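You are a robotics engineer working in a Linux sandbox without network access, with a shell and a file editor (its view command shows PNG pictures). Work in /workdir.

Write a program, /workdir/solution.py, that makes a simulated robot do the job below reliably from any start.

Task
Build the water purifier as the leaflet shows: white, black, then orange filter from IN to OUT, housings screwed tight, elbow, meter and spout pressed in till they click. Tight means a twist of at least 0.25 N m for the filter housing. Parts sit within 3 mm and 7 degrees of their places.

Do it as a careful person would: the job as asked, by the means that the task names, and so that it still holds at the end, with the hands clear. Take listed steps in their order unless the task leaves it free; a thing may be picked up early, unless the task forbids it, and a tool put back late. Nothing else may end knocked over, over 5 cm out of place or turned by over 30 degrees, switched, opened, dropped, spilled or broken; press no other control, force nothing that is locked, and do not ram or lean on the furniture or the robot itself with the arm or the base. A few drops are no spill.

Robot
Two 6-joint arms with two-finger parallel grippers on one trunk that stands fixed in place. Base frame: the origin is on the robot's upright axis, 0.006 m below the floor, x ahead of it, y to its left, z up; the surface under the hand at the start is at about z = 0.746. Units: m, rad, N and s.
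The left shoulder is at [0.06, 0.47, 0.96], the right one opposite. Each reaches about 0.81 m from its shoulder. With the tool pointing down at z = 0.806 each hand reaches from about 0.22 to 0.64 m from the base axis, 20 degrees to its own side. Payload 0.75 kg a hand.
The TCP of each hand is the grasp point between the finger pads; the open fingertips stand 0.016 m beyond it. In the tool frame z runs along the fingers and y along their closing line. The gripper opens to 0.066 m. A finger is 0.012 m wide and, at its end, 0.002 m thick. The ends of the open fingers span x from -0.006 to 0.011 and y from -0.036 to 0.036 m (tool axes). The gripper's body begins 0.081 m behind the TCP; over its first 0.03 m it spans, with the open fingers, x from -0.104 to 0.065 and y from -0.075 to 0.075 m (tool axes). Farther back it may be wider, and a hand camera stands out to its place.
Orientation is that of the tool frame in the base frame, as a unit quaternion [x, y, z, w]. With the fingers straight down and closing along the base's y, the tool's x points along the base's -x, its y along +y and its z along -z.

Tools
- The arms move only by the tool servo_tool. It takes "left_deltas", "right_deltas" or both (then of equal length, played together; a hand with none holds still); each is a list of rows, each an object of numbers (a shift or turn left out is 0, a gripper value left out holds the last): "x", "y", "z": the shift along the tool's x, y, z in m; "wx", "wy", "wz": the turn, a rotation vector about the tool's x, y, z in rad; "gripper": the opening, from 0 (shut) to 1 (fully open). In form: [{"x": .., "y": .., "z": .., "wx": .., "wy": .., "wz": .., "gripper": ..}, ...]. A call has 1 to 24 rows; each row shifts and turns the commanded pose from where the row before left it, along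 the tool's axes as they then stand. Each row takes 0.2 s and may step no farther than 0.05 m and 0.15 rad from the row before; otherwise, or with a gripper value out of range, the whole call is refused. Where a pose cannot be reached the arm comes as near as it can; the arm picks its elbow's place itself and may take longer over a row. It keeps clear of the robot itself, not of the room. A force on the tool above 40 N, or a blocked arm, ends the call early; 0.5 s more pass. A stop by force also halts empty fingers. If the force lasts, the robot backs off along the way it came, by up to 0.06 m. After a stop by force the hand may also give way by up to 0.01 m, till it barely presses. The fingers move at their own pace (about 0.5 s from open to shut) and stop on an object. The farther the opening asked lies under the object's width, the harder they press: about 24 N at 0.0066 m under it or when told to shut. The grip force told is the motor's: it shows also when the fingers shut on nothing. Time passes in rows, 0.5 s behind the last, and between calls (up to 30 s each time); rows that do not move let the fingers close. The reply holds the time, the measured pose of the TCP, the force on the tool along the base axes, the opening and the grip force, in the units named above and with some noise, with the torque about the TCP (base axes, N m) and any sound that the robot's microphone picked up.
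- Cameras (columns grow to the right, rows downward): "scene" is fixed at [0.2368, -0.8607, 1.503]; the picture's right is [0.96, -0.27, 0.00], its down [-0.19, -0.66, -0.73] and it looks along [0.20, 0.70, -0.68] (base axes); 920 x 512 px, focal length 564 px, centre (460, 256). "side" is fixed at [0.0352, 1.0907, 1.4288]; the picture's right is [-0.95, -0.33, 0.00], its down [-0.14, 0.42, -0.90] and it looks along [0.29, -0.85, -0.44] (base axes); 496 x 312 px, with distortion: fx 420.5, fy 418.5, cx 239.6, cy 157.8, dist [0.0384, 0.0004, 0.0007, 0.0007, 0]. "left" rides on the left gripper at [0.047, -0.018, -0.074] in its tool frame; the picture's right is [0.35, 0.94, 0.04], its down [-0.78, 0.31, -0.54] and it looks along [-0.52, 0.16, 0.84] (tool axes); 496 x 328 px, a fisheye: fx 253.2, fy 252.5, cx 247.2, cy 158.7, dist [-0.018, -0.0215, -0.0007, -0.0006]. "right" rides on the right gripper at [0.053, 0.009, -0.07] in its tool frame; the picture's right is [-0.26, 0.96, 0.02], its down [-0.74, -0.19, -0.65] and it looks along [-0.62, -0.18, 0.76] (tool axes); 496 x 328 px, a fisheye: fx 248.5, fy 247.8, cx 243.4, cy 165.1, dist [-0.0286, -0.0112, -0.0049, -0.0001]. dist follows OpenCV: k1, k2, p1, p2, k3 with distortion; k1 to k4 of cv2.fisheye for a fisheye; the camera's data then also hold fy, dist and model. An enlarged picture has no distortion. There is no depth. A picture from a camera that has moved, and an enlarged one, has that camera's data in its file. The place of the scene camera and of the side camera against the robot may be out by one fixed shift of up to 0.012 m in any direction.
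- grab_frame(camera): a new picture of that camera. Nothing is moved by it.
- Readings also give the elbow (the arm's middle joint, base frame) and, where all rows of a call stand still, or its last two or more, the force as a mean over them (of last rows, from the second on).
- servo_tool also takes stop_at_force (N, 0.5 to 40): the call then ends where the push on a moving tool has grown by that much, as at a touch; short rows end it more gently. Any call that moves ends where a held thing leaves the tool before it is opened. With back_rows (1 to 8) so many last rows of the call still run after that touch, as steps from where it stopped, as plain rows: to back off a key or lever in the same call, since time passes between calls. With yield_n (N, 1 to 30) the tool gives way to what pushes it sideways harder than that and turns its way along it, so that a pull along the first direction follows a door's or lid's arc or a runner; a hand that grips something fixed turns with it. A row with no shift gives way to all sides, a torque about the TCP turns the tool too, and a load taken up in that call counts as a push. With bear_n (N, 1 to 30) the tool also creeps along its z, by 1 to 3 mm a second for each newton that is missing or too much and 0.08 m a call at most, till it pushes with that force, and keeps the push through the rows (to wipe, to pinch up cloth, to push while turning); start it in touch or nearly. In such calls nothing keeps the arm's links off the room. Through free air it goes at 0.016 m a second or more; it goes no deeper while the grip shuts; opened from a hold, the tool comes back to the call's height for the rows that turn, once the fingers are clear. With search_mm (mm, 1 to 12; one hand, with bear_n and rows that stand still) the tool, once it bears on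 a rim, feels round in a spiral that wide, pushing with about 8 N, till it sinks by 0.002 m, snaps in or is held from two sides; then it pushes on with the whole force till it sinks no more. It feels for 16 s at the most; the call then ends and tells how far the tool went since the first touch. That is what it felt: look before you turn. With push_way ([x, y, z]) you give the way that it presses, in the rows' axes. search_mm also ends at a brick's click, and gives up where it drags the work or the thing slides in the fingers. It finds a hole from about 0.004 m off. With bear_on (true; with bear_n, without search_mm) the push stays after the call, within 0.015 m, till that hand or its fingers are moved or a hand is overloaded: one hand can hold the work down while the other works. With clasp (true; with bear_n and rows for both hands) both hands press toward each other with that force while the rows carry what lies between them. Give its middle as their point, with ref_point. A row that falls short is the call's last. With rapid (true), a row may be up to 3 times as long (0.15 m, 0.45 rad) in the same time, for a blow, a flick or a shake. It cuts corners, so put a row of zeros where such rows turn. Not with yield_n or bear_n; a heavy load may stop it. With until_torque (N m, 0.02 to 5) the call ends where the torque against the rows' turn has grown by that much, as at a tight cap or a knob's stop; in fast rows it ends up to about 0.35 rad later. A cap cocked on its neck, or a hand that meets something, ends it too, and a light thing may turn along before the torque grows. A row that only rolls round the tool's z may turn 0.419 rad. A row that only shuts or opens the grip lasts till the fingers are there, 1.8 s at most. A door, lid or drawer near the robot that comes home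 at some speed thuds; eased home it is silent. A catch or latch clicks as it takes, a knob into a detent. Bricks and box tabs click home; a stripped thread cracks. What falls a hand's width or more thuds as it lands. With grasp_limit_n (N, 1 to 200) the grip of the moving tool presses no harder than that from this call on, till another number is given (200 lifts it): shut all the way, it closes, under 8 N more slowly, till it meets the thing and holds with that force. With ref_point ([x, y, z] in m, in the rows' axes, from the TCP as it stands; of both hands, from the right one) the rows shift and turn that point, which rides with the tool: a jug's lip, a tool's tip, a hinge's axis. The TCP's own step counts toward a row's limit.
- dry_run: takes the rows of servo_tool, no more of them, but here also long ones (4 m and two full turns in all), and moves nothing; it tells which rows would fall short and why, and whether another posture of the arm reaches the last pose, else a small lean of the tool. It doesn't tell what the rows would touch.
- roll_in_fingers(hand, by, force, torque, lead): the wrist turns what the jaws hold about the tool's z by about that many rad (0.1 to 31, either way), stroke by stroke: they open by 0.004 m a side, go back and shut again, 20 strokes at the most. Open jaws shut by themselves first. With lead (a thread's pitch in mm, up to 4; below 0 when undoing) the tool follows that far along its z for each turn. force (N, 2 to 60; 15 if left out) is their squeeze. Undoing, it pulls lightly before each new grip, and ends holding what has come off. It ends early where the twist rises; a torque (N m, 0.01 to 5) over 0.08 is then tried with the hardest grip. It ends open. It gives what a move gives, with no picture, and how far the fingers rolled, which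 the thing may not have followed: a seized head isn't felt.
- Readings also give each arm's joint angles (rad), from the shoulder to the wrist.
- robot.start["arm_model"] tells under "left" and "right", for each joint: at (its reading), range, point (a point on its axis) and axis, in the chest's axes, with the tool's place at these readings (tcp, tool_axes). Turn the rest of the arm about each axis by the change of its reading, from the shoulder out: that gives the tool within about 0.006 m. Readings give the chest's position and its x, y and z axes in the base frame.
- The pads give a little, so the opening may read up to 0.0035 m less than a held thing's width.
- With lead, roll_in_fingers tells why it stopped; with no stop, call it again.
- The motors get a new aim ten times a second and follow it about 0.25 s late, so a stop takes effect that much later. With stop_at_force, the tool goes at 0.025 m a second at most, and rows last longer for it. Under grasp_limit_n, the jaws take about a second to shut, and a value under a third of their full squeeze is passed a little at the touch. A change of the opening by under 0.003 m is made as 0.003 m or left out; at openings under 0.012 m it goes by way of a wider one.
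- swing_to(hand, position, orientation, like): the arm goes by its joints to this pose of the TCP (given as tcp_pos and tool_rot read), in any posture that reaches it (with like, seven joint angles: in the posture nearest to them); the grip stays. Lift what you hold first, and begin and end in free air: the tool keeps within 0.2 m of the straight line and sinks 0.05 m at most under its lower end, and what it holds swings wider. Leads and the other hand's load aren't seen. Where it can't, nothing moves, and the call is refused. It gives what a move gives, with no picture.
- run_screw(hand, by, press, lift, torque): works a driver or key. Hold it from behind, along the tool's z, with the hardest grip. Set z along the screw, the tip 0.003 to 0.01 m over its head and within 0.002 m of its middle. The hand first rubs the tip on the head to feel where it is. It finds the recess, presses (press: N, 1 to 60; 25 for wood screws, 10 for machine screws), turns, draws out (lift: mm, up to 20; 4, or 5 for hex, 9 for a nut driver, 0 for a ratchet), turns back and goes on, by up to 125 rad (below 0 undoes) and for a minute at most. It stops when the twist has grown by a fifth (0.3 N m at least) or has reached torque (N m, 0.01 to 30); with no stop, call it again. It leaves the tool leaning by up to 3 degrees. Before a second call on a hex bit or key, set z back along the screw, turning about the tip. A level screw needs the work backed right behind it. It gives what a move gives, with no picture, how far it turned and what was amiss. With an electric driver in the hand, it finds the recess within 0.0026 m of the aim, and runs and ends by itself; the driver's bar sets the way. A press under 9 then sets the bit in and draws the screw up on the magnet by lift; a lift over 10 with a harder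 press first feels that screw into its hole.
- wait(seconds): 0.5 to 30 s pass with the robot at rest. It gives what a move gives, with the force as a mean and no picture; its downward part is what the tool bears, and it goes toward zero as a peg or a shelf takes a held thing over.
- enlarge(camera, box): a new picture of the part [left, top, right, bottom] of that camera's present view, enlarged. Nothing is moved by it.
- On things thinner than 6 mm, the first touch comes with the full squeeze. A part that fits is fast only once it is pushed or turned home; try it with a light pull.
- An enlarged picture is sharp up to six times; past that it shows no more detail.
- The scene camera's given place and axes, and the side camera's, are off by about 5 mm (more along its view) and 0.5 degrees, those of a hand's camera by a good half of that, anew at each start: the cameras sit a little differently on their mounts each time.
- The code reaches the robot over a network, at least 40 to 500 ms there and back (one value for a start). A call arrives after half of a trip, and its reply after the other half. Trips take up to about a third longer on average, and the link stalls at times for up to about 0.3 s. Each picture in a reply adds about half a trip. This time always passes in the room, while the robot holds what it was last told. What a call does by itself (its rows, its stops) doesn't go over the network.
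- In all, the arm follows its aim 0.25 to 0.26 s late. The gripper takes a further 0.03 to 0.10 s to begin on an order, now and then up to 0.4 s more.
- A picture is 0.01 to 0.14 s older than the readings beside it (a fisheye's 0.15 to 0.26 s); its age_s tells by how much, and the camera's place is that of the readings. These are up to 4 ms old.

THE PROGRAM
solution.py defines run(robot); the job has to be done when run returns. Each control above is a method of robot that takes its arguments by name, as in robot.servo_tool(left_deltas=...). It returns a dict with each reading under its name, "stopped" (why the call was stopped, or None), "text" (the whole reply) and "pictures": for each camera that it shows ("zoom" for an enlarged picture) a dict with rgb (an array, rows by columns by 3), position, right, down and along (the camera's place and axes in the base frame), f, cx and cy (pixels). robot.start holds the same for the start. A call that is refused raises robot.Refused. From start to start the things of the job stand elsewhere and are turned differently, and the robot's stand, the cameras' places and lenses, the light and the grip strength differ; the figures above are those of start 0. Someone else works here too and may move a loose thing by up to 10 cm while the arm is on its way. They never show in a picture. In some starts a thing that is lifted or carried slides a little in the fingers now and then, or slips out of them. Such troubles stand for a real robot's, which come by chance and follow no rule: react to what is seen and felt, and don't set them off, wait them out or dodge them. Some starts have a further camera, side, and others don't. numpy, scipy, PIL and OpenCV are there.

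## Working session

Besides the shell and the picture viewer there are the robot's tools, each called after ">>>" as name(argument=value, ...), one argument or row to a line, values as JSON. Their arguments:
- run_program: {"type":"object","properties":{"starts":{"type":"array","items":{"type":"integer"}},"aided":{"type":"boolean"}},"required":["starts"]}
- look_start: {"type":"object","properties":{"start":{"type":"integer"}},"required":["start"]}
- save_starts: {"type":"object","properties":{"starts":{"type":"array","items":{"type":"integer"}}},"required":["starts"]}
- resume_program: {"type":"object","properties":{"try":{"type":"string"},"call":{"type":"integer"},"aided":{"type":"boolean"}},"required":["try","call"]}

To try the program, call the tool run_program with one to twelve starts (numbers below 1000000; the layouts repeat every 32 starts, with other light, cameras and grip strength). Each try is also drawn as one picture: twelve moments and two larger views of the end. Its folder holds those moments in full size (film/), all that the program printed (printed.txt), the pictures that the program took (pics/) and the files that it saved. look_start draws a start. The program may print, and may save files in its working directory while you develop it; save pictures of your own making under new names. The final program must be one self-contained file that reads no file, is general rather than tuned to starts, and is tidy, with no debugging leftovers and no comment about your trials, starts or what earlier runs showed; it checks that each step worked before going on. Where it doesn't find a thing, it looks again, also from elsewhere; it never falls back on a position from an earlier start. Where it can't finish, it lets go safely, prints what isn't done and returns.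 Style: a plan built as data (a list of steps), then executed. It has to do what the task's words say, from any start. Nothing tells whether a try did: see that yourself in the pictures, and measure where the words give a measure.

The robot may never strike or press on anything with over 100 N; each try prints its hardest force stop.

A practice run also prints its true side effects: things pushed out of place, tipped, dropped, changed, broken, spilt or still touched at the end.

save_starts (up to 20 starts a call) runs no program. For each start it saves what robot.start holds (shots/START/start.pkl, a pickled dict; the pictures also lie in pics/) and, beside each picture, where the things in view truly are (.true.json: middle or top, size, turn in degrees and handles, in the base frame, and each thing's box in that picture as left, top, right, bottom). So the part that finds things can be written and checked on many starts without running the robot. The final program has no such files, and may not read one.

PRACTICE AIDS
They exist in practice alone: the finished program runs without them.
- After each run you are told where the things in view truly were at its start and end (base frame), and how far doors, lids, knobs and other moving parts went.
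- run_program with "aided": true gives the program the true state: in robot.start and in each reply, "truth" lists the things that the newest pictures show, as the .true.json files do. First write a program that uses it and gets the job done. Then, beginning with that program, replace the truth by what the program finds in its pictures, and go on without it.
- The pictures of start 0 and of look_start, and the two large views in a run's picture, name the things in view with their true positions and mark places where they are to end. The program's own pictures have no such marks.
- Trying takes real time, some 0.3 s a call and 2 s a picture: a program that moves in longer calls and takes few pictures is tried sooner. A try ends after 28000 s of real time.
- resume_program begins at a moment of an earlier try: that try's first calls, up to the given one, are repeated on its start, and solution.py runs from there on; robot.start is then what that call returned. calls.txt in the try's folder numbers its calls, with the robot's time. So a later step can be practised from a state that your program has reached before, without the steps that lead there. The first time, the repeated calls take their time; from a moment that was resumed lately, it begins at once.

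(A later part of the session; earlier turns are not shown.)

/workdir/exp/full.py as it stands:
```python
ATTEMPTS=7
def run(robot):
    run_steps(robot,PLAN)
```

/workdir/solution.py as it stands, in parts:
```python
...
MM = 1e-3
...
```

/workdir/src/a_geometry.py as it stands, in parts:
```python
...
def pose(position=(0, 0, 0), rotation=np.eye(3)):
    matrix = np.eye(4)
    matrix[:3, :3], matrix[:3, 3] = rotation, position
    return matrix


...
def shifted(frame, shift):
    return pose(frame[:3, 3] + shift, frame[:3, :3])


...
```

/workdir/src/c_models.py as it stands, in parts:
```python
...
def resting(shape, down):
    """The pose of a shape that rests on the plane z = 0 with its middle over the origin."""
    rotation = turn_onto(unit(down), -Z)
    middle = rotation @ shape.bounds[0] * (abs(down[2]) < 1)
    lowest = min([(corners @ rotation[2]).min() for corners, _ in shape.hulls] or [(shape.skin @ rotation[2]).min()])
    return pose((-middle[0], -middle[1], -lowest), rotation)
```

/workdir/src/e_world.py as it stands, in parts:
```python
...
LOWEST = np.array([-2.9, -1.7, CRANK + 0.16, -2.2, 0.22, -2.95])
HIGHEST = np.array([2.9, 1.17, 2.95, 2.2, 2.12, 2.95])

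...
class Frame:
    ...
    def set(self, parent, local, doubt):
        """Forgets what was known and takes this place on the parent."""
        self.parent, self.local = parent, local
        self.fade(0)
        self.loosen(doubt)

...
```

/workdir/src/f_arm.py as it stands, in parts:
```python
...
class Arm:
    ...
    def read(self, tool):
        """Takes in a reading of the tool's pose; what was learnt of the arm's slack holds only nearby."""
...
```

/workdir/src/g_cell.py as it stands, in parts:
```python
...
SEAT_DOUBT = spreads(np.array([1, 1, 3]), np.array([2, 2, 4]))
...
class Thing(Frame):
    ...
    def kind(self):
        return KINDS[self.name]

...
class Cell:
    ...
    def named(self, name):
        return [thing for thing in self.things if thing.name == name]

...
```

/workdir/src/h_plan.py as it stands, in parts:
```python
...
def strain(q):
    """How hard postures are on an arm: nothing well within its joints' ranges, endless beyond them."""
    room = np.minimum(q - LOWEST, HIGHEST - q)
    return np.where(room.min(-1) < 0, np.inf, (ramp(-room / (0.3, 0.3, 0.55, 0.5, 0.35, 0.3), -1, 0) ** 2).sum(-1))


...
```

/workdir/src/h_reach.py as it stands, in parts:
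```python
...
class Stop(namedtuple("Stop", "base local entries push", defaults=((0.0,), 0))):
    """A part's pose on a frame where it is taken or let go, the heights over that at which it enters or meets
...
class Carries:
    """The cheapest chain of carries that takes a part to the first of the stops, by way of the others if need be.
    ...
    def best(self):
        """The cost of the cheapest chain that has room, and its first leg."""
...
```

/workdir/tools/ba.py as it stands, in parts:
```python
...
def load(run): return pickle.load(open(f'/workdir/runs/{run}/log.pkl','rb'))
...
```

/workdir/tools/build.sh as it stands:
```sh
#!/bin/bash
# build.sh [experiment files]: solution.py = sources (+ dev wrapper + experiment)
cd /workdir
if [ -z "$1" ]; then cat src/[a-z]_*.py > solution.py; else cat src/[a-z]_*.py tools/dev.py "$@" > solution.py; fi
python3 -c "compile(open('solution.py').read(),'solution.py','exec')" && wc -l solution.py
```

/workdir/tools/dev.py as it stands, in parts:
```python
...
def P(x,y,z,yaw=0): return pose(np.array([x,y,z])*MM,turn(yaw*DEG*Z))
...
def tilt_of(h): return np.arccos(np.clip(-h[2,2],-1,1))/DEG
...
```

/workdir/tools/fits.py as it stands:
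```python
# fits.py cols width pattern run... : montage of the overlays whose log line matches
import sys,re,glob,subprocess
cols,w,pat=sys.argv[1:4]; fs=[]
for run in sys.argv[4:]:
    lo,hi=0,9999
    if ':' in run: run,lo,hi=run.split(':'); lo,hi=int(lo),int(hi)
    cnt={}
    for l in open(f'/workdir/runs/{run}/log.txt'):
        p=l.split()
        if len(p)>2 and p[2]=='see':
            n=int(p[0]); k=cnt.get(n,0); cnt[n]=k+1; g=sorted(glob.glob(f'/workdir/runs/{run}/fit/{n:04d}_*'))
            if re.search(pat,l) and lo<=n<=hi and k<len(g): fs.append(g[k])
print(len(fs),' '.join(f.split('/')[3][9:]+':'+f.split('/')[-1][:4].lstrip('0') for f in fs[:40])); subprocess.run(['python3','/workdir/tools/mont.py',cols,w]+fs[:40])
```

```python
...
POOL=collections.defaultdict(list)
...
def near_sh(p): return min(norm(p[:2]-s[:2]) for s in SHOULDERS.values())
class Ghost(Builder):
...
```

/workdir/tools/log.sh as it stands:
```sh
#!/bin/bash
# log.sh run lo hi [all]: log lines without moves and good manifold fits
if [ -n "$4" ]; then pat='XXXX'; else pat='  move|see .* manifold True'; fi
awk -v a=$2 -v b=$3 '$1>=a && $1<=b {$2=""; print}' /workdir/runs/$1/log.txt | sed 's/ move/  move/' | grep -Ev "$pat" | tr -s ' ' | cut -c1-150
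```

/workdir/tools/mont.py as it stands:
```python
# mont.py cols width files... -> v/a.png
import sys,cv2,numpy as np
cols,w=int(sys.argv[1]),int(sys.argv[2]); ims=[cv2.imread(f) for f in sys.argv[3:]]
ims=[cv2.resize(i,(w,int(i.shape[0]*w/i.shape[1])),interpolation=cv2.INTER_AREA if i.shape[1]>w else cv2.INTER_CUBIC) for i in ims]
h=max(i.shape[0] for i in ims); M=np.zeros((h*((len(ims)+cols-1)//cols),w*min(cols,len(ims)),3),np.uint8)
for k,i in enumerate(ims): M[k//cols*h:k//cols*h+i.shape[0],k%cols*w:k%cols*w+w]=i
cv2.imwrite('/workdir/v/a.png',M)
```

```bash
cd /workdir && cat > /tmp/a.py <<'E'
import sys; sys.argv=['x']
exec(open('/workdir/tools/ghost.py').read())
for k,v in POOL.items(): print(k,np.sort([near_sh(p) for p in v])[-5:]/MM)
w=Ghost(1,0); c=w.cell
for t in c.things:
    if t is not c.manifold: t.parent=None
for name in ('plug','strainer','meter','elbow','ring','housing','white filter'):
    t=c.named(name)[0]; out=[]
    for d in np.arange(.66,.84,.02):
        r=[]
        for yaw in ((0,90,180,270) if name in('elbow','housing') else (0,)):
            t.set(c.table,P(60+d/MM,470,0,yaw)@resting(t.shape,t.kind.downs[0]),SEAT_DOUBT)
            cost,leg=Carries(c,t,[Stop(c.table,shifted(t.local,-.1*X))]).best(); r.append('%d'%tilt_of(t.pose@leg.hold.frame) if leg else '-')
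        out.append('%d:'%round(d*100)+'/'.join(r))
    t.parent=None; print(name,*out)
E
python3 /tmp/a.py
```

```text
ring [535.5 549.5 551.1 569.2 576.1]
filter [651.6 678.1 693.9 722.7 742.3]
plug [683.5 685.3 702.5 719.3 726.6]
insert [580.6 605.4 613.7 637.1 650.1]
housing [702.9 711.8 729.2 730.9 746.4]
elbow [506.1 551.6 554.4 559.3 564. ]
meter [626.2 631.1 655.4 660.3 672.9]
plug 66:29 68:40 70:40 72:50 74:- 76:- 78:- 80:- 82:-
strainer 66:29 68:40 70:40 72:50 74:- 76:- 78:- 80:- 82:-
meter 66:29 68:40 70:40 72:50 74:- 76:- 78:- 80:- 82:-
elbow 66:-/27/-/32 68:-/27/-/32 70:-/-/-/- 72:-/-/-/- 74:-/-/-/- 76:-/-/-/- 78:-/-/-/- 80:-/-/-/- 82:-/-/-/-
ring 66:40 68:40 70:40 72:50 74:- 76:- 78:- 80:- 82:-
housing 66:20/29/19/30 68:20/29/19/30 70:30/40/29/40 72:30/40/29/40 74:41/-/39/- 76:40/-/39/- 78:52/-/50/- 80:-/-/-/- 82:-/-/-/-
white filter 66:29 68:40 70:40 72:50 74:50 76:59 78:- 80:- 82:-
```

```bash
cd /workdir && python3 - <<'E'
import pickle,glob,numpy as np
s=pickle.load(open('shots/0/start.pkl','rb')); m=s['arm_model']['left']
print([j['range'] for j in (m['joints'] if 'joints' in m else m)] if isinstance(m,(dict,list)) else m)
for f in sorted(glob.glob('runs/02[01]*/moves.pkl')):
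    D=pickle.load(open(f,'rb')); d=max(D,key=lambda d:d['q'][1]); e=min(D,key=lambda d:d['q'][2]); print(f[5:15],d['call'],d['q'].round(3),(d['path'][-1]-d['q']).round(3),e['q'][2].round(2))
E
```

```text
Traceback (most recent call last):
  File "<stdin>", line 3, in <module>
TypeError: string indices must be integers, not 'str'
```

```bash
cd /workdir && python3 - <<'E'
import pickle,glob,numpy as np
s=pickle.load(open('shots/0/start.pkl','rb')); m=s['arm_model']['left']
print(str(m)[:900])
for f in sorted(glob.glob('runs/02[01]*/moves.pkl')):
    D=pickle.load(open(f,'rb')); d=max(D,key=lambda d:d['q'][1]); e=min(D,key=lambda d:d['q'][2]); print(f[5:15],d['call'],d['q'].round(3),(d['path'][-1]-d['q']).round(3),e['q'][2].round(2))
E
```

```text
{'at': [0.94335, 0.46426, 0.00017, 1.01473, 0.0, 1.68232, 0.93759], 'range': [[-3.05433, 3.05433], [-1.81514, 1.22173], [0.0, 0.0], [0.03491, 3.10669], [-3.05433, 3.05433], [-1.8326, 2.19911], [-3.05433, 3.05433]], 'point': [[0.06, 0.47, -0.0481], [0.06, 0.47, 0.0], [0.06, 0.47, 0.0], [0.1701, 0.3181, 0.2416], [0.287, 0.1569, 0.2599], [0.3455, 0.0763, 0.2691], [0.3443, 0.078, 0.1644]], 'axis': [[0.0, 0.0, -1.0], [0.8095, 0.5871, 0.0], [0.0, 0.0, 0.0], [0.8095, 0.5871, 0.0], [-0.5846, 0.8061, -0.0917], [0.8095, 0.5871, 0.0], [0.0116, -0.0159, 0.9998]], 'slides': [False, False, False, False, False, False, False], 'tcp': [0.3433, 0.0795, 0.0694], 'tool_axes': [[-0.9999, 0.0048, 0.0109], [0.005, 0.9999, 0.0159], [-0.0108, 0.0159, -0.9998]]}
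020_start0 114 [ 0.744  0.867  1.134 -0.315  0.678  0.5  ] [-0.001  0.001 -0.004  0.001  0.004 -0.001] 0.59
020_start1 375 [-0.426  1.139  0.865 -0.854  0.434  1.093] [-0.004 -0.002  0.01  -0.002 -0.003  0.004] 0.48
020_start3 55 [-0.631  0.823  0.8   -0.715  1.067 -2.065] [-0.003  0.     0.     0.007 -0.004 -0.009] 0.61
020_start4 165 [ 0.394  0.882  1.205  0.904  1.033 -1.867] [-0.001 -0.002  0.004  0.002  0.001 -0.003] 0.61
021_start0 356 [-0.524  1.126  0.908 -0.509  0.254  0.64 ] [ 0.001  0.001 -0.001 -0.007  0.001  0.007] 0.64
021_start1 374 [-0.43   1.127  0.894 -0.883  0.421  1.132] [-0.001  0.003 -0.003  0.008 -0.002 -0.01 ] 0.4
021_start3 853 [-0.54   1.042  1.33  -1.67   1.461  2.45 ] [ 0.001 -0.     0.007 -0.002 -0.003  0.002] 0.62
021_start4 671 [ 0.933  1.063  0.952  0.553  0.438 -0.425] [ 0.002 -0.002  0.007 -0.005 -0.004  0.004] 0.54
021_start5 610 [-0.139  1.006  1.078 -0.853  0.627  1.832] [ 0.001 -0.002  0.005 -0.008 -0.004  0.008] 0.67
021_start6 268 [0.435 1.154 0.671 0.457 0.512 2.54 ] [-0.    -0.001  0.001 -0.006  0.001  0.01 ] 0.47
```

```bash
cd /workdir && sed -i 's/HIGHEST = np.array(\[2.9, 1.17,/HIGHEST = np.array([2.9, 1.205,/' src/e_world.py && sed -i 's/ramp(-room \/ (0.3, 0.3, 0.55/ramp(-room \/ (0.3, 0.33, 0.55/' src/h_plan.py
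python3 tools/ghost.py 40 41 1; tools/build.sh exp/full.py; df -h /workdir | tail -1; du -sh runs
```

```text
40 FAIL 15 screw a housing tight over the 10  58s {'no room to turn housing': 6}
2677 solution.py
/dev/vda        252G  2.7G   79G   4% /
1.3G	runs
```

>>> run_program(
  starts=[0,1,2,4,5,7,8,9,10,11],
)

```text
start 0: the program ran to its end; ended at 2297 s after 1706 calls; force stops 0; side effects: none; picture: runs/022_start0/film.png
truly, at the start (base frame, m): sealing ring middle [0.335, -0.027, 0.763], turned 99.0 degrees; white filter middle [0.454, -0.326, 0.794], turned 52.0 degrees; filter plug middle [0.516, -0.413, 0.755], turned -53.0 degrees; sealing ring middle [0.346, -0.117, 0.763], turned 97.0 degrees; black filter middle [0.593, -0.472, 0.794], turned -7.0 degrees; filter plug middle [0.675, 0.083, 0.755], turned 20.0 degrees; sealing ring middle [0.356, -0.206, 0.763], turned -64.0 degrees; orange filter middle [0.416, -0.414, 0.794], turned 152.0 degrees; filter plug middle [0.47, -0.499, 0.755], turned 16.0 degrees; inlet strainer middle [0.565, -0.561, 0.755], turned -157.0 degrees; flow restrictor middle [0.316, -0.321, 0.755], turned 160.0 degrees; filter housing middle [0.669, 0.235, 0.776], turned 96.0 degrees; filter housing middle [0.4, 0.363, 0.776], turned -162.0 degrees; filter housing middle [0.514, 0.181, 0.776], turned -75.0 degrees; inlet elbow middle [0.361, 0.259, 0.755], turned 60.0 degrees; pressure meter middle [0.583, 0.075, 0.767], turned -111.0 degrees
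truly, at the end (base frame, m): sealing ring middle [0.543, -0.047, 0.779], turned 112.0 degrees; white filter middle [0.544, -0.047, 0.84], turned -70.0 degrees; filter plug middle [0.55, -0.138, 0.889], turned 170.0 degrees; sealing ring middle [0.547, -0.227, 0.779], turned -138.0 degrees; black filter middle [0.547, -0.137, 0.841], turned 125.0 degrees; filter plug middle [0.548, -0.227, 0.888], turned 158.0 degrees; sealing ring middle [0.545, -0.137, 0.779], turned 80.0 degrees; orange filter middle [0.548, -0.227, 0.84], turned 34.0 degrees; filter plug middle [0.545, -0.047, 0.889], turned -105.0 degrees; flow restrictor middle [0.471, -0.264, 0.785], turned -69.0 degrees; filter housing middle [0.548, -0.227, 0.843], turned 25.0 degrees; filter housing middle [0.543, -0.047, 0.843], turned 162.0 degrees; filter housing middle [0.545, -0.137, 0.843], turned -143.0 degrees; inlet elbow middle [0.464, -0.007, 0.823], turned -89.0 degrees; pressure meter middle [0.466, -0.094, 0.799], turned -160.0 degrees; outlet spout middle [0.448, -0.269, 0.855], turned -77.0 degrees
FAILED 23 click the spout into OUT 228:black filter did not go down into its place|245:black filter did not go down into its place|984:spout slid in fingers|1108:spout did not get home|1227:spout did not get home|1346:spout did not get home|1465:spout did not get home|1584:spout did not get home|1703:spout did not get home|1704:something held right arm up
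calls 1706 pics 473 sim 2297s cpu 131s mem 267MB

start 1: the program ran to its end; ended at 1732 s after 1129 calls; force stops 2, the hardest at 46 N; side effects: none; picture: runs/022_start1/film.png
truly, at the start (base frame, m): sealing ring middle [0.384, 0.002, 0.765], turned -91.0 degrees; white filter middle [0.662, -0.125, 0.796], turned -47.0 degrees; filter plug middle [0.575, -0.255, 0.757], turned -30.0 degrees; sealing ring middle [0.379, -0.088, 0.765], turned -98.0 degrees; black filter middle [0.618, -0.331, 0.796], turned -26.0 degrees; filter plug middle [0.685, 0.114, 0.757], turned -90.0 degrees; sealing ring middle [0.374, -0.178, 0.765], turned -112.0 degrees; orange filter middle [0.502, -0.285, 0.796], turned 15.0 degrees; filter plug middle [0.726, -0.428, 0.757], turned 13.0 degrees; inlet strainer middle [0.457, -0.357, 0.757], turned 38.0 degrees; flow restrictor middle [0.501, -0.336, 0.757], turned 88.0 degrees; filter housing middle [0.66, 0.026, 0.778], turned 82.0 degrees; filter housing middle [0.462, 0.501, 0.778], turned 150.0 degrees; filter housing middle [0.524, 0.385, 0.778], turned 4.0 degrees; inlet elbow middle [0.347, 0.302, 0.758], turned 121.0 degrees; pressure meter middle [0.687, 0.398, 0.769], turned -3.0 degrees
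truly, at the end (base frame, m): sealing ring middle [0.559, 0.074, 0.781], turned -136.0 degrees; white filter middle [0.559, 0.074, 0.842], turned -72.0 degrees; filter plug middle [0.559, 0.073, 0.89], turned -64.0 degrees; sealing ring middle [0.567, -0.016, 0.781], turned -85.0 degrees; black filter middle [0.566, -0.016, 0.842], turned -21.0 degrees; filter plug middle [0.575, -0.109, 0.891], turned -56.0 degrees; sealing ring middle [0.574, -0.106, 0.781], turned -98.0 degrees; orange filter middle [0.575, -0.107, 0.843], turned 107.0 degrees; filter plug middle [0.566, -0.017, 0.89], turned 50.0 degrees; inlet strainer middle [0.479, 0.102, 0.787], turned -159.0 degrees; flow restrictor middle [0.499, -0.147, 0.787], turned -97.0 degrees; filter housing middle [0.566, -0.016, 0.845], turned -176.0 degrees; filter housing middle [0.574, -0.106, 0.845], turned 154.0 degrees; filter housing middle [0.559, 0.074, 0.845], turned 93.0 degrees; inlet elbow middle [0.478, 0.109, 0.825], turned -85.0 degrees; pressure meter middle [0.485, 0.022, 0.802], turned 2.0 degrees
DONE 101:ring is not where it was|307:orange filter did not go down into its place|369:plug is not where it was|625:something held right arm up|1035:something held right arm up|1039:something held right arm up
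calls 1129 pics 297 sim 1732s cpu 99s mem 306MB

start 2: the program ran to its end; ended at 25 s after 39 calls; force stops 0; side effects: none; picture: runs/022_start2/film.png
truly, at the start (base frame, m): sealing ring middle [0.348, 0.025, 0.748], turned 92.0 degrees; white filter middle [0.767, -0.32, 0.779], turned 42.0 degrees; filter plug middle [0.278, -0.112, 0.74], turned 29.0 degrees; sealing ring middle [0.352, -0.07, 0.748], turned -88.0 degrees; black filter middle [0.335, -0.256, 0.779], turned -70.0 degrees; filter plug middle [0.429, -0.449, 0.74], turned 171.0 degrees; sealing ring middle [0.353, -0.155, 0.748], turned 92.0 degrees; orange filter middle [0.489, -0.35, 0.779], turned 86.0 degrees; filter plug middle [0.413, -0.1, 0.74], turned -34.0 degrees; inlet strainer middle [0.454, -0.256, 0.74], turned 132.0 degrees; flow restrictor middle [0.519, -0.244, 0.74], turned -68.0 degrees; filter housing middle [0.351, 0.443, 0.761], turned 29.0 degrees; filter housing middle [0.537, 0.184, 0.761], turned -175.0 degrees; filter housing middle [0.607, 0.417, 0.761], turned -150.0 degrees; inlet elbow middle [0.527, 0.275, 0.741], turned -14.0 degrees; pressure meter middle [0.303, 0.191, 0.752], turned 84.0 degrees
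truly, at the end (base frame, m): sealing ring middle [0.348, 0.025, 0.748], turned 92.0 degrees; white filter middle [0.767, -0.32, 0.779], turned 42.0 degrees; filter plug middle [0.278, -0.112, 0.74], turned 29.0 degrees; sealing ring middle [0.352, -0.07, 0.748], turned -88.0 degrees; black filter middle [0.335, -0.256, 0.779], turned -70.0 degrees; filter plug middle [0.429, -0.449, 0.74], turned 171.0 degrees; sealing ring middle [0.353, -0.155, 0.748], turned 92.0 degrees; orange filter middle [0.489, -0.35, 0.779], turned 86.0 degrees; filter plug middle [0.413, -0.1, 0.74], turned -34.0 degrees; inlet strainer middle [0.454, -0.256, 0.74], turned 132.0 degrees; flow restrictor middle [0.519, -0.244, 0.74], turned -68.0 degrees; filter housing middle [0.351, 0.443, 0.761], turned 29.0 degrees; filter housing middle [0.537, 0.184, 0.761], turned -175.0 degrees; filter housing middle [0.607, 0.417, 0.761], turned -150.0 degrees; inlet elbow middle [0.527, 0.275, 0.741], turned -14.0 degrees; pressure meter middle [0.303, 0.191, 0.752], turned 84.0 degrees
CRASH   ~~~~~~~~~^^^^^^^^^^^^^^^^^^^^^^^^^^^^^^^^^^^^^^^^^^^^^^^^^^^^^^^^^^^^^^^^^^^^^^^^^^^^^^^^^^
                     (y * scale + centre[1]).astype(np.float32, copy=False), cv2.INTER_LINEAR)
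                     ^^^^^^^^^^^^^^^^^^^^^^^^^^^^^^^^^^^^^^^^^^^^^^^^^^^^^^^^^^^^^^^^^^^^^^^^^
cv2.error: OpenCV(4.12.0) /io/opencv/modules/imgproc/src/imgwarp.cpp:1713: error: (-215:Assertion failed) dst.cols < SHRT_MAX && dst.rows < SHRT_MAX && src.cols < SHRT_MAX && src.rows < SHRT_MAX in function 'remap'

 
calls 39 pics 37 sim 9s cpu 8s mem 248MB

start 4: the program ran to its end; ended at 1317 s after 917 calls; force stops 0; side effects: none; picture: runs/022_start4/film.png
truly, at the start (base frame, m): sealing ring middle [0.3, -0.055, 0.753], turned 102.0 degrees; white filter middle [0.503, -0.623, 0.784], turned -110.0 degrees; filter plug middle [0.498, -0.489, 0.745], turned 161.0 degrees; sealing ring middle [0.314, -0.149, 0.753], turned -103.0 degrees; black filter middle [0.42, -0.418, 0.784], turned -172.0 degrees; filter plug middle [0.245, -0.23, 0.745], turned 74.0 degrees; sealing ring middle [0.329, -0.234, 0.753], turned 95.0 degrees; orange filter middle [0.537, -0.334, 0.784], turned -136.0 degrees; filter plug middle [0.347, -0.323, 0.745], turned -168.0 degrees; inlet strainer middle [0.249, 0.06, 0.746], turned -166.0 degrees; flow restrictor middle [0.324, -0.511, 0.746], turned 4.0 degrees; filter housing middle [0.568, 0.115, 0.766], turned 127.0 degrees; filter housing middle [0.363, 0.386, 0.766], turned -84.0 degrees; filter housing middle [0.43, 0.106, 0.766], turned 130.0 degrees; inlet elbow middle [0.322, 0.251, 0.747], turned 156.0 degrees; pressure meter middle [0.258, 0.293, 0.758], turned 50.0 degrees
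truly, at the end (base frame, m): sealing ring middle [0.487, -0.037, 0.769], turned -74.0 degrees; white filter middle [0.487, -0.037, 0.83], turned 88.0 degrees; filter plug middle [0.487, -0.037, 0.878], turned 65.0 degrees; sealing ring middle [0.502, -0.216, 0.769], turned -57.0 degrees; black filter middle [0.494, -0.127, 0.83], turned 62.0 degrees; filter plug middle [0.502, -0.216, 0.878], turned 28.0 degrees; sealing ring middle [0.494, -0.127, 0.769], turned -89.0 degrees; orange filter middle [0.502, -0.216, 0.83], turned -71.0 degrees; filter plug middle [0.494, -0.127, 0.878], turned 6.0 degrees; inlet strainer middle [0.406, -0.009, 0.776], turned 48.0 degrees; flow restrictor middle [0.427, -0.258, 0.776], turned -108.0 degrees; filter housing middle [0.502, -0.216, 0.833], turned -48.0 degrees; filter housing middle [0.494, -0.127, 0.833], turned 145.0 degrees; filter housing middle [0.487, -0.037, 0.833], turned 95.0 degrees; inlet elbow middle [0.405, -0.002, 0.813], turned -85.0 degrees; pressure meter middle [0.413, -0.089, 0.79], turned 149.0 degrees
DONE 768:elbow is not where it was
calls 917 pics 269 sim 1316s cpu 74s mem 273MB

start 5: the program ran to its end; ended at 1646 s after 1128 calls; force stops 0; side effects: none; picture: runs/022_start5/film.png
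truly, at the start (base frame, m): sealing ring middle [0.288, 0.019, 0.76], turned -77.0 degrees; white filter middle [0.36, -0.308, 0.791], turned -105.0 degrees; filter plug middle [0.59, -0.313, 0.752], turned 13.0 degrees; sealing ring middle [0.31, -0.068, 0.76], turned -79.0 degrees; black filter middle [0.327, -0.412, 0.791], turned -60.0 degrees; filter plug middle [0.617, -0.452, 0.752], turned -28.0 degrees; sealing ring middle [0.332, -0.155, 0.76], turned 104.0 degrees; orange filter middle [0.509, -0.328, 0.791], turned -87.0 degrees; filter plug middle [0.612, -0.104, 0.752], turned -151.0 degrees; inlet strainer middle [0.597, -0.173, 0.753], turned -79.0 degrees; flow restrictor middle [0.527, 0.133, 0.753], turned 151.0 degrees; filter housing middle [0.595, 0.045, 0.773], turned -57.0 degrees; filter housing middle [0.404, 0.373, 0.773], turned 14.0 degrees; filter housing middle [0.711, 0.251, 0.773], turned -70.0 degrees; inlet elbow middle [0.329, 0.101, 0.753], turned -76.0 degrees; pressure meter middle [0.542, 0.215, 0.765], turned -55.0 degrees
truly, at the end (base frame, m): sealing ring middle [0.487, -0.002, 0.776], turned 5.0 degrees; white filter middle [0.486, -0.002, 0.837], turned 139.0 degrees; filter plug middle [0.488, -0.093, 0.886], turned 114.0 degrees; sealing ring middle [0.488, -0.182, 0.776], turned -10.0 degrees; black filter middle [0.488, -0.092, 0.838], turned 79.0 degrees; sealing ring middle [0.487, -0.092, 0.776], turned -136.0 degrees; orange filter middle [0.488, -0.182, 0.837], turned 164.0 degrees; filter plug middle [0.489, -0.182, 0.885], turned -121.0 degrees; inlet strainer middle [0.408, 0.032, 0.783], turned -152.0 degrees; flow restrictor middle [0.411, -0.218, 0.783], turned 141.0 degrees; filter housing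 middle [0.487, -0.092, 0.84], turned 136.0 degrees; filter housing middle [0.486, -0.002, 0.84], turned 178.0 degrees; filter housing middle [0.488, -0.182, 0.84], turned -32.0 degrees; inlet elbow middle [0.408, 0.039, 0.82], turned -86.0 degrees; pressure meter middle [0.409, -0.048, 0.797], turned 11.0 degrees; outlet spout middle [0.388, -0.221, 0.852], turned -82.0 degrees
DONE 1022:spout did not get home
calls 1128 pics 312 sim 1645s cpu 94s mem 276MB

start 7: the program ran to its end; ended at 1331 s after 899 calls; force stops 0; side effects: none; picture: runs/022_start7/film.png
truly, at the start (base frame, m): sealing ring middle [0.329, -0.007, 0.76], turned -72.0 degrees; white filter middle [0.516, -0.571, 0.791], turned 61.0 degrees; filter plug middle [0.536, -0.264, 0.752], turned -168.0 degrees; sealing ring middle [0.327, -0.096, 0.76], turned -92.0 degrees; black filter middle [0.44, -0.246, 0.791], turned -58.0 degrees; filter plug middle [0.313, -0.328, 0.752], turned 52.0 degrees; sealing ring middle [0.326, -0.187, 0.76], turned 89.0 degrees; orange filter middle [0.601, -0.117, 0.791], turned -127.0 degrees; filter plug middle [0.462, -0.321, 0.752], turned -112.0 degrees; inlet strainer middle [0.287, -0.266, 0.752], turned 10.0 degrees; flow restrictor middle [0.372, 0.428, 0.752], turned 30.0 degrees; filter housing middle [0.534, 0.157, 0.773], turned -5.0 degrees; filter housing middle [0.553, 0.25, 0.773], turned -20.0 degrees; filter housing middle [0.438, 0.32, 0.773], turned 59.0 degrees; inlet elbow middle [0.351, 0.109, 0.753], turned -3.0 degrees; pressure meter middle [0.304, 0.371, 0.764], turned 23.0 degrees
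truly, at the end (base frame, m): sealing ring middle [0.493, 0.037, 0.776], turned 32.0 degrees; white filter middle [0.494, 0.038, 0.837], turned -147.0 degrees; filter plug middle [0.494, -0.142, 0.885], turned 82.0 degrees; sealing ring middle [0.495, -0.142, 0.776], turned -21.0 degrees; black filter middle [0.495, -0.052, 0.837], turned -166.0 degrees; filter plug middle [0.494, -0.053, 0.885], turned -56.0 degrees; sealing ring middle [0.494, -0.052, 0.776], turned -90.0 degrees; orange filter middle [0.495, -0.142, 0.837], turned 153.0 degrees; filter plug middle [0.496, 0.038, 0.885], turned -152.0 degrees; inlet strainer middle [0.415, 0.071, 0.782], turned -58.0 degrees; flow restrictor middle [0.419, -0.179, 0.782], turned 46.0 degrees; filter housing middle [0.493, 0.037, 0.84], turned -169.0 degrees; filter housing middle [0.496, -0.143, 0.84], turned -148.0 degrees; filter housing middle [0.494, -0.053, 0.84], turned 165.0 degrees; inlet elbow middle [0.414, 0.078, 0.82], turned -89.0 degrees; pressure meter middle [0.416, -0.009, 0.797], turned -167.0 degrees
DONE 
calls 899 pics 248 sim 1331s cpu 73s mem 292MB

start 8: the program ran to its end; ended at 1453 s after 966 calls; force stops 0; side effects: none; picture: runs/022_start8/film.png
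truly, at the start (base frame, m): sealing ring middle [0.328, -0.089, 0.76], turned -91.0 degrees; white filter middle [0.386, -0.556, 0.791], turned -137.0 degrees; filter plug middle [0.554, -0.185, 0.752], turned -3.0 degrees; sealing ring middle [0.321, -0.178, 0.76], turned -95.0 degrees; black filter middle [0.32, -0.452, 0.791], turned -173.0 degrees; filter plug middle [0.344, 0.048, 0.752], turned -35.0 degrees; sealing ring middle [0.312, -0.27, 0.76], turned 90.0 degrees; orange filter middle [0.597, -0.056, 0.791], turned 62.0 degrees; filter plug middle [0.556, -0.239, 0.752], turned 9.0 degrees; inlet strainer middle [0.621, -0.553, 0.752], turned -70.0 degrees; flow restrictor middle [0.548, -0.309, 0.752], turned -139.0 degrees; filter housing middle [0.581, 0.054, 0.773], turned 91.0 degrees; filter housing middle [0.457, 0.209, 0.773], turned 6.0 degrees; filter housing middle [0.624, 0.201, 0.773], turned 39.0 degrees; inlet elbow middle [0.317, 0.272, 0.753], turned 176.0 degrees; pressure meter middle [0.608, 0.315, 0.764], turned 110.0 degrees
truly, at the end (base frame, m): sealing ring middle [0.493, -0.022, 0.776], turned -26.0 degrees; white filter middle [0.493, -0.021, 0.837], turned -23.0 degrees; filter plug middle [0.484, -0.201, 0.886], turned -155.0 degrees; sealing ring middle [0.488, -0.112, 0.776], turned -28.0 degrees; black filter middle [0.488, -0.111, 0.837], turned 52.0 degrees; filter plug middle [0.493, -0.021, 0.885], turned -88.0 degrees; sealing ring middle [0.482, -0.201, 0.776], turned 173.0 degrees; orange filter middle [0.483, -0.201, 0.837], turned 69.0 degrees; filter plug middle [0.487, -0.111, 0.885], turned -44.0 degrees; inlet strainer middle [0.418, 0.018, 0.782], turned -13.0 degrees; flow restrictor middle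 [0.403, -0.231, 0.782], turned -18.0 degrees; filter housing middle [0.483, -0.201, 0.84], turned 3.0 degrees; filter housing middle [0.488, -0.111, 0.84], turned 158.0 degrees; filter housing middle [0.493, -0.021, 0.84], turned 157.0 degrees; inlet elbow middle [0.411, 0.022, 0.821], turned -34.0 degrees; pressure meter middle [0.608, 0.315, 0.764], turned 110.0 degrees
FAILED 20 click the elbow into IN 829:elbow is not where it was|839:elbow is not where it was|876:elbow is not where it was|888:elbow is not where it was|900:elbow is not where it was|942:elbow is not where it was|962:elbow is not where it was
calls 966 pics 339 sim 1452s cpu 108s mem 281MB

start 9: the program ran to its end; ended at 1540 s after 1121 calls; force stops 0; side effects: none; picture: runs/022_start9/film.png
truly, at the start (base frame, m): sealing ring middle [0.39, 0.195, 0.75], turned 98.0 degrees; white filter middle [0.423, -0.157, 0.781], turned -172.0 degrees; filter plug middle [0.69, -0.205, 0.742], turned -8.0 degrees; sealing ring middle [0.403, 0.106, 0.75], turned 98.0 degrees; black filter middle [0.542, -0.132, 0.781], turned -157.0 degrees; filter plug middle [0.346, -0.078, 0.742], turned -20.0 degrees; sealing ring middle [0.416, 0.017, 0.75], turned 95.0 degrees; orange filter middle [0.437, -0.242, 0.781], turned 125.0 degrees; filter plug middle [0.584, -0.225, 0.742], turned 8.0 degrees; inlet strainer middle [0.557, -0.249, 0.743], turned -40.0 degrees; flow restrictor middle [0.662, 0.406, 0.743], turned -31.0 degrees; filter housing middle [0.661, -0.054, 0.764], turned 88.0 degrees; filter housing middle [0.706, 0.193, 0.764], turned 79.0 degrees; filter housing middle [0.789, 0.455, 0.764], turned -52.0 degrees; inlet elbow middle [0.622, 0.517, 0.744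], turned 149.0 degrees; pressure meter middle [0.552, 0.348, 0.755], turned 151.0 degrees
truly, at the end (base frame, m): sealing ring middle [0.572, 0.113, 0.766], turned 25.0 degrees; white filter middle [0.582, 0.201, 0.828], turned -97.0 degrees; filter plug middle [0.564, 0.022, 0.876], turned -33.0 degrees; sealing ring middle [0.581, 0.201, 0.766], turned 24.0 degrees; black filter middle [0.573, 0.112, 0.828], turned 178.0 degrees; filter plug middle [0.583, 0.2, 0.876], turned -33.0 degrees; sealing ring middle [0.565, 0.022, 0.766], turned 124.0 degrees; orange filter middle [0.564, 0.022, 0.828], turned 162.0 degrees; inlet strainer middle [0.507, 0.243, 0.773], turned -14.0 degrees; flow restrictor middle [0.484, -0.005, 0.773], turned -6.0 degrees; filter housing middle [0.581, 0.202, 0.83], turned -175.0 degrees; filter housing middle [0.564, 0.022, 0.83], turned -177.0 degrees; filter housing middle [0.573, 0.112, 0.83], turned -158.0 degrees; inlet elbow middle [0.507, 0.251, 0.811], turned -96.0 degrees; pressure meter middle [0.499, 0.164, 0.787], turned -64.0 degrees; outlet spout middle [0.46, -0.003, 0.843], turned -95.0 degrees
DONE 
calls 1121 pics 283 sim 1540s cpu 78s mem 282MB

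start 10: the program ran to its end; ended at 1374 s after 972 calls; force stops 0; side effects: none; picture: runs/022_start10/film.png
truly, at the start (base frame, m): sealing ring middle [0.347, -0.067, 0.76], turned 91.0 degrees; white filter middle [0.674, -0.396, 0.791], turned -35.0 degrees; filter plug middle [0.667, -0.152, 0.752], turned -140.0 degrees; sealing ring middle [0.35, -0.158, 0.76], turned 95.0 degrees; black filter middle [0.627, -0.539, 0.791], turned 4.0 degrees; filter plug middle [0.361, 0.0, 0.752], turned 173.0 degrees; sealing ring middle [0.351, -0.247, 0.76], turned -91.0 degrees; orange filter middle [0.511, -0.414, 0.791], turned -31.0 degrees; filter plug middle [0.643, -0.078, 0.752], turned 74.0 degrees; inlet strainer middle [0.401, -0.446, 0.752], turned 94.0 degrees; flow restrictor middle [0.621, -0.334, 0.752], turned 102.0 degrees; filter housing middle [0.463, 0.325, 0.773], turned -77.0 degrees; filter housing middle [0.514, 0.161, 0.773], turned -12.0 degrees; filter housing middle [0.709, 0.277, 0.773], turned 7.0 degrees; inlet elbow middle [0.611, 0.374, 0.753], turned -126.0 degrees; pressure meter middle [0.305, 0.293, 0.764], turned -56.0 degrees
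truly, at the end (base frame, m): sealing ring middle [0.55, -0.104, 0.776], turned 93.0 degrees; white filter middle [0.547, -0.013, 0.837], turned 29.0 degrees; filter plug middle [0.553, -0.193, 0.885], turned -140.0 degrees; sealing ring middle [0.547, -0.014, 0.776], turned 110.0 degrees; black filter middle [0.55, -0.103, 0.837], turned 117.0 degrees; filter plug middle [0.55, -0.102, 0.886], turned 149.0 degrees; sealing ring middle [0.553, -0.193, 0.776], turned 60.0 degrees; orange filter middle [0.553, -0.193, 0.837], turned 41.0 degrees; filter plug middle [0.548, -0.013, 0.885], turned -83.0 degrees; inlet strainer middle [0.468, 0.02, 0.782], turned -95.0 degrees; flow restrictor middle [0.476, -0.231, 0.782], turned 126.0 degrees; filter housing middle [0.55, -0.103, 0.84], turned 153.0 degrees; filter housing middle [0.553, -0.193, 0.84], turned -148.0 degrees; filter housing middle [0.547, -0.013, 0.84], turned 162.0 degrees; inlet elbow middle [0.468, 0.026, 0.82], turned -88.0 degrees; pressure meter middle [0.471, -0.061, 0.797], turned 54.0 degrees
DONE 696:something held right arm up
calls 972 pics 261 sim 1373s cpu 65s mem 289MB

start 11: the program ran to its end; ended at 1347 s after 867 calls; force stops 1, the hardest at 40 N; side effects: none; picture: runs/022_start11/film.png
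truly, at the start (base frame, m): sealing ring middle [0.286, -0.14, 0.763], turned 84.0 degrees; white filter middle [0.569, -0.164, 0.794], turned -24.0 degrees; filter plug middle [0.606, -0.211, 0.755], turned 159.0 degrees; sealing ring middle [0.284, -0.23, 0.763], turned -72.0 degrees; black filter middle [0.588, -0.332, 0.794], turned -48.0 degrees; filter plug middle [0.467, -0.467, 0.755], turned -87.0 degrees; sealing ring middle [0.282, -0.32, 0.763], turned 93.0 degrees; orange filter middle [0.271, -0.505, 0.794], turned -152.0 degrees; filter plug middle [0.324, -0.389, 0.755], turned 140.0 degrees; inlet strainer middle [0.395, -0.531, 0.756], turned -25.0 degrees; flow restrictor middle [0.353, -0.348, 0.756], turned 71.0 degrees; filter housing middle [0.473, 0.064, 0.777], turned 44.0 degrees; filter housing middle [0.328, 0.325, 0.777], turned 87.0 degrees; filter housing middle [0.644, 0.063, 0.777], turned -30.0 degrees; inlet elbow middle [0.434, 0.184, 0.757], turned 118.0 degrees; pressure meter middle [0.652, 0.266, 0.768], turned -106.0 degrees
truly, at the end (base frame, m): sealing ring middle [0.491, -0.182, 0.779], turned 142.0 degrees; white filter middle [0.495, -0.092, 0.841], turned -26.0 degrees; filter plug middle [0.488, -0.272, 0.889], turned -142.0 degrees; sealing ring middle [0.494, -0.092, 0.779], turned 59.0 degrees; black filter middle [0.492, -0.182, 0.841], turned -159.0 degrees; filter plug middle [0.492, -0.182, 0.889], turned 52.0 degrees; sealing ring middle [0.488, -0.271, 0.779], turned 89.0 degrees; orange filter middle [0.488, -0.272, 0.841], turned 97.0 degrees; filter plug middle [0.495, -0.092, 0.889], turned -29.0 degrees; inlet strainer middle [0.418, -0.055, 0.786], turned -5.0 degrees; flow restrictor middle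 [0.409, -0.304, 0.786], turned -124.0 degrees; filter housing middle [0.491, -0.182, 0.843], turned 160.0 degrees; filter housing middle [0.495, -0.092, 0.843], turned 100.0 degrees; filter housing middle [0.488, -0.272, 0.843], turned -21.0 degrees; inlet elbow middle [0.418, -0.047, 0.824], turned -93.0 degrees; pressure meter middle [0.415, -0.134, 0.8], turned -118.0 degrees
DONE 689:strainer did not go down into its place
calls 867 pics 254 sim 1347s cpu 69s mem 294MB
```

```bash
cd /workdir && grep -n "STEP 23" runs/022_start{0,5}/log.txt | cut -c1-80; tools/log.sh 022_start5 880 925 | cut -c1-125 | head -64; grep -h "SEEN spout" runs/022_start{0,5}/log.txt | awk '{printf "%s:%s ", $1,$NF} END{print ""}'
```

```text
runs/022_start0/log.txt:1317: 964 1441.4 STEP 23 click the spout into OUT
runs/022_start5/log.txt:1224: 882 1360.3 STEP 23 click the spout into OUT
880 see left meter True e1.00 c1.00 s1.00 [-0.1 -0.6 -0.6 1.3 0.2 0.2]
881 see scene meter True e0.96 c0.75 s0.84 [-0.5 0.3 0.6 0.3 -0.3 0.4]
882 see side meter True e0.94 c0.60 s0.79 [ 0.1 0.1 0.1 -0.3 0.1 -0.1]
882 SEEN meter True [-78.1 45.2 2.8 -0.2 0. 69.9]
882 STEP 23 click the spout into OUT
882 LEG spout 3.0 0.1s right tilt 41>40 w12 from [306.6 177.7 805.2] to [ -78. -125. 21.] yaw 180 True
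888 see right spout True e0.77 c0.70 s0.69 [-0.5 -0.8 1.2 -0.5 -3.7 0.7]
891 see right spout True e0.89 c0.70 s0.54 [-0. -0.7 1.1 0. -5.4 1.4]
895 CLOSED spout op 10.5 of 11.8 [-0.2 0.5 -0. 0. -0.1 -0. ]
897 see right spout True e0.65 c0.70 s0.65 [ 0.2 -1.3 2.8 0.3 3.8 -1. ]
897 INHAND spout [ 0.2 1.2 1.6 0.7 -0. -1. ]
897 LEG spout 2.0 0.0s right held tilt 40>39 w12 from [309.6 182. 829.4] to [ -78. -125. 21.] yaw 180 True
900 at [ -78.2 -124.9 50.5 0.3 -0.1 179.9]
902 see right spout True e0.67 c0.70 s0.64 [ 0.1 -0.1 -0.8 1.9 0.9 -0.5]
903 see side spout True e0.78 c0.70 s0.92 [ 2. -2.5 0.1 0.3 1.4 0.5]
903 INHAND spout [-0.4 -0.9 -1.6 -1.3 -0.1 1.1]
904 at [ -77.8 -125.6 46.1 -0.2 0.4 -179.9]
905 at [ -78.4 -124.8 42.6 0.3 0.1 180. ]
906 at [ -78.2 -124.6 40. 0.2 0. 179.8]
907 at [ -78. -124.7 36.8 0.2 0. 179.8]
908 at [ -77.9 -124.8 33.6 0.2 0.1 179.9]
909 at [ -77.5 -124.5 29.6 0.1 0.1 179.8]
910 at [ -77.6 -124.5 25.6 0.2 0.1 179.8]
911 at [ -77.6 -124.5 22. 0. 0.1 -180. ]
912 at [ -77.2 -124.2 21.8 0.2 -0.2 179.8]
913 at [ -77.4 -124. 21.5 0.3 -0.5 179.5]
914 SOUND snap
914 at [ -78.2 -124.2 20.3 0.2 -0.2 179.6]
915 at [ -78.2 -124. 20.5 0.1 -0.3 179.8]
918 see right spout True e0.92 c0.70 s0.70 [ 0.2 0.6 -0.2 -0.8 2.7 -1. ]
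919 see scene spout True e0.90 c0.70 s0.29 [-0.3 0.3 0.6 -0.7 -2.8 -1.1]
920 see side spout True e0.76 c0.70 s0.79 [-0.5 0.7 -0. -0.2 -1.5 -1.2]
920 SEEN spout True [ -78.3 -124.6 21.2 0.2 -0.7 -175.1]
920 LEG spout 2.5 1.0s right tilt 1>0 w12 from [ 387.5 -221.8 850.5] to [ -78. -125. 21.] yaw 180 True
923 see right spout True e0.94 c0.70 s0.75 [ 0.2 -0.2 0.4 0.2 1.4 -1.3]
1005:] 1022:] 1040:-169.9] 1057:-171.9] 1074:-171.3] 1091:] 1108:-171.3] 1125:-169.2] 1142:-169.3] 1159:-168.7] 1176:-168.5] 1193:-168.6] 1210:-168.7] 1227:-169.1] 1244:-169.8] 1261:-168.7] 1278:] 1295:-168.5] 1312:-168.4] 1329:-169.2] 1346:-169.2] 1363:-169.2] 1380:-168.6] 1397:-168.6] 1414:-168.7] 1431:-168.7] 1448:-168.7] 1465:-168.7] 1482:-168.1] 1499:-167.8] 1516:-168.6] 1533:-168.7] 1550:-168.5] 1567:-168.5] 1584:-168.6] 1601:-168.7] 1618:-167.9] 1635:-168.6] 1652:-168.4] 1669:-168.6] 1686:-168.7] 1703:-168.5] 920:-175.1] 937:-173.3] 954:-175.1] 971:-173.6] 988:-175.2] 1005:-173.3] 1022:-173.4] 1039:-174.6] 1056:-173.7] 1073:-173.2] 1090:-174.2] 1107:-175.2] 1124:178.4] 
```

```bash
cd /workdir && tools/log.sh 022_start5 921 937 all | cut -c1-140; tools/log.sh 022_start5 1108 1124 | grep -v " at " | cut -c1-120; tools/log.sh 022_start0 964 1006 | grep -v " at " | cut -c1-120;  python3 tools/fits.py 5 300 'spout' 022_start5:886:926 >/dev/null; cp v/a.png v/b.png; python3 tools/fits.py 5 300 'spout' 022_start5:1108:1126
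```

```text
922 move right 15 err [-0. 0.7 -1.1 0.1 -0. 0.1] F [ 0.4 -0.6 4. ] T [-0.09, 0.29, -0.07] op 25.4
923 see right spout True e0.94 c0.70 s0.75 [ 0.2 -0.2 0.4 0.2 1.4 -1.3]
924 move right 1 err [ 0.4 -0.9 -0.2 -0.1 -0.1 -0. ] F [1.3 0.3 3.2] T [-0.11, 0.27, -0.06] op 25.4
925 move right 5 err [-0.6 -0.1 2.1 -0.2 0. 0.1] F [ 0.9 -0.3 3.9] T [-0.27, 0.15, 0.07] op 25.4
926 see right spout True e0.74 c0.70 s0.87 [ 0.3 -0.6 0.7 0.2 0.4 -0.4]
927 move right 2 err [-0.3 1.5 0.9 0. -0.1 -0.1] F [1.2 0.9 3.9] T [-0.12, 0.26, -0.01] op 25.4
928 move right 1 err [-0.9 0.6 1.6 0. 0.1 0. ] F [0.6 0.7 4.7] T [-0.22, 0.16, 0.01] op 25.4
929 move right 1 err [-0.1 -0.4 0.1 0. 0.1 -0. ] F [0.4 1. 2.3] T [-0.23, 0.17, 0.01] op 25.4
930 CLOSED spout op 10.5 of 11.8 [-0. 0.4 -0.1 0. -0.1 0. ]
930 LEG spout 2.0 0.0s right held tilt 0>0 w12 from [ 387.5 -222.1 850.3] to [ -78. -125. 21.] yaw 180 True
931 move right 3 err [-0. 0.3 -0.1 0. -0.1 3.1] F [ 0.4 -1.5 4.7] T [0.84, 0.93, 0.61] op 10.5 push 0
932 move right 2 err [-0.1 0.4 -2.9 0. 0. 2.9] F [ 2. -0.7 -15.4] T [1.19, -0.34, 0.59] op 10.8 push 0
932 at [ -78.1 -124.4 21.1 0. -0. -177.1]
934 move right 8 err [-0.5 0.3 0.7 -0. -0.1 -0. ] F [ 1.1 1.3 -6.2] T [0.22, -0.18, 0.01] op 25.7 push 0
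935 see right manifold True e0.93 c0.90 s0.15 [-0.3 0.3 0.1 0.1 -0.1 0. ]
935 see right spout True e1.00 c0.70 s0.70 [-0.1 -0.1 0.5 -0.3 3.7 -5.8]
936 see scene manifold True e0.83 c1.00 s0.29 [-0.1 0. 0. -0. 0. 0. ]
936 see scene spout True e0.80 c0.70 s0.80 [ 0. -0.3 0.3 0. 0.1 -0. ]
937 see side manifold True e0.92 c1.00 s0.11 [ 0.1 0. -0.1 0.1 0. 0. ]
937 see side spout True e0.73 c0.70 s0.79 [ 0. -0.2 -0.1 -0. -0.6 -0.1]
937 SEEN spout True [ -78.1 -124.9 21. -0. -0.1 -173.3]
937 LEG spout 2.3 1.0s right tilt 0>0 w12 from [ 387.4 -222.1 850.2] to [ -78. -125. 21.] yaw 180 True
1110 see right spout True e0.88 c0.70 s0.79 [-0.1 -0.4 0. 0.1 1.7 -1.4]
1113 see right spout True e0.72 c0.70 s0.88 [-0. 1.8 1. -0.7 0.6 -0.8]
1117 CLOSED spout op 10.5 of 11.8 [ 0.7 -0.1 -1.4 0.3 0. 0. ]
1117 LEG spout 2.0 0.0s right held tilt 1>0 w12 from [ 386.4 -222.1 850. ] to [ -78. -125. 21.] yaw 180 True
1122 see right spout True e0.75 c0.70 s0.83 [-0. -0.5 1.4 -0.4 -1.1 1.6]
1123 see scene spout True e0.64 c0.70 s0.80 [ 0.1 -0.5 0.4 0.5 -0.1 -0.5]
1124 see side spout True e0.62 c0.70 s0.79 [ 0.1 -0.5 -0.3 -0.4 0.2 0.1]
1124 SEEN spout True [ -77.9 -124.9 20.8 -0. -0.3 178.4]
1124 STEP 24 take the hands away
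964 see side meter True e0.90 c0.90 s0.78 [ 0. 0. 0.1 -0.4 0.1 -0.2]
964 SEEN meter True [-77.9 45. 2.8 -0.1 -0.2 -49.9]
964 STEP 23 click the spout into OUT
964 LEG spout 3.8 0.1s right tilt 41>40 w12 from [403. 114.8 807.7] to [ -78. -125. 21.] yaw 180 True
970 see right spout True e0.92 c0.70 s0.67 [-1.3 -1.4 1.1 -0.2 -5.2 0.6]
973 see right spout True e0.94 c0.70 s0.52 [-0.1 -0.3 0.6 0.1 -0.5 0.2]
977 CLOSED spout op 10.8 of 11.8 [ 0.6 -1.1 -0.9 0.1 -0. -0.1]
979 see right spout True e0.56 c0.70 s0.80 [ 0.4 -1.2 3.8 3. 5. -1. ]
979 INHAND spout [ 1. 3.3 0.8 -1.5 0.4 0.2]
979 LEG spout 2.0 0.0s right held tilt 40>42 w12 from [405. 120.8 834.5] to [ -78. -125. 21.] yaw 180 True
983 see right spout True e0.57 c0.70 s0.80 [ 0. -0.6 1.1 0.7 -1.1 0.1]
984 see side spout True e0.76 c0.70 s0.91 [ 2.1 -3. 1. 0.7 3.3 2.5]
984 INHAND spout [-1.1 -1.1 -1. -1.1 -0.4 5.4]
984 TROUBLE the spout slid in the fingers
984 LEG spout 2.7 0.0s right held tilt 42>43 w12 from [ 444.7 -260.8 883.1] to [ -78. -125. 21.] yaw 180 True
988 see right spout True e0.53 c0.70 s0.78 [ 0.7 -0.8 2. -0.4 -2.6 1.6]
989 see side spout True e0.74 c0.70 s0.89 [ 0.1 -1.1 0.6 -0.5 4.9 3.5]
989 INHAND spout [-0.3 0. -0.2 -0.2 0.5 4.4]
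1000 SOUND snap
1004 see right spout True e0.95 c0.70 s0.66 [-0.1 -0.2 0.9 0.3 6.2 -0.9]
1005 see side spout True e0.74 c0.70 s0.79 [ 0.3 -0.1 0.1 0.4 -1.2 -1. ]
1005 SEEN spout True [ -77.8 -124.8 21. -0.1 -0.6 -174. ]
1005 LEG spout 2.3 0.7s right tilt 1>0 w12 from [ 446.6 -265.4 853.4] to [ -78. -125. 21.] yaw 180 True
5 5:1110 5:1113 5:1122 5:1123 5:1124
```

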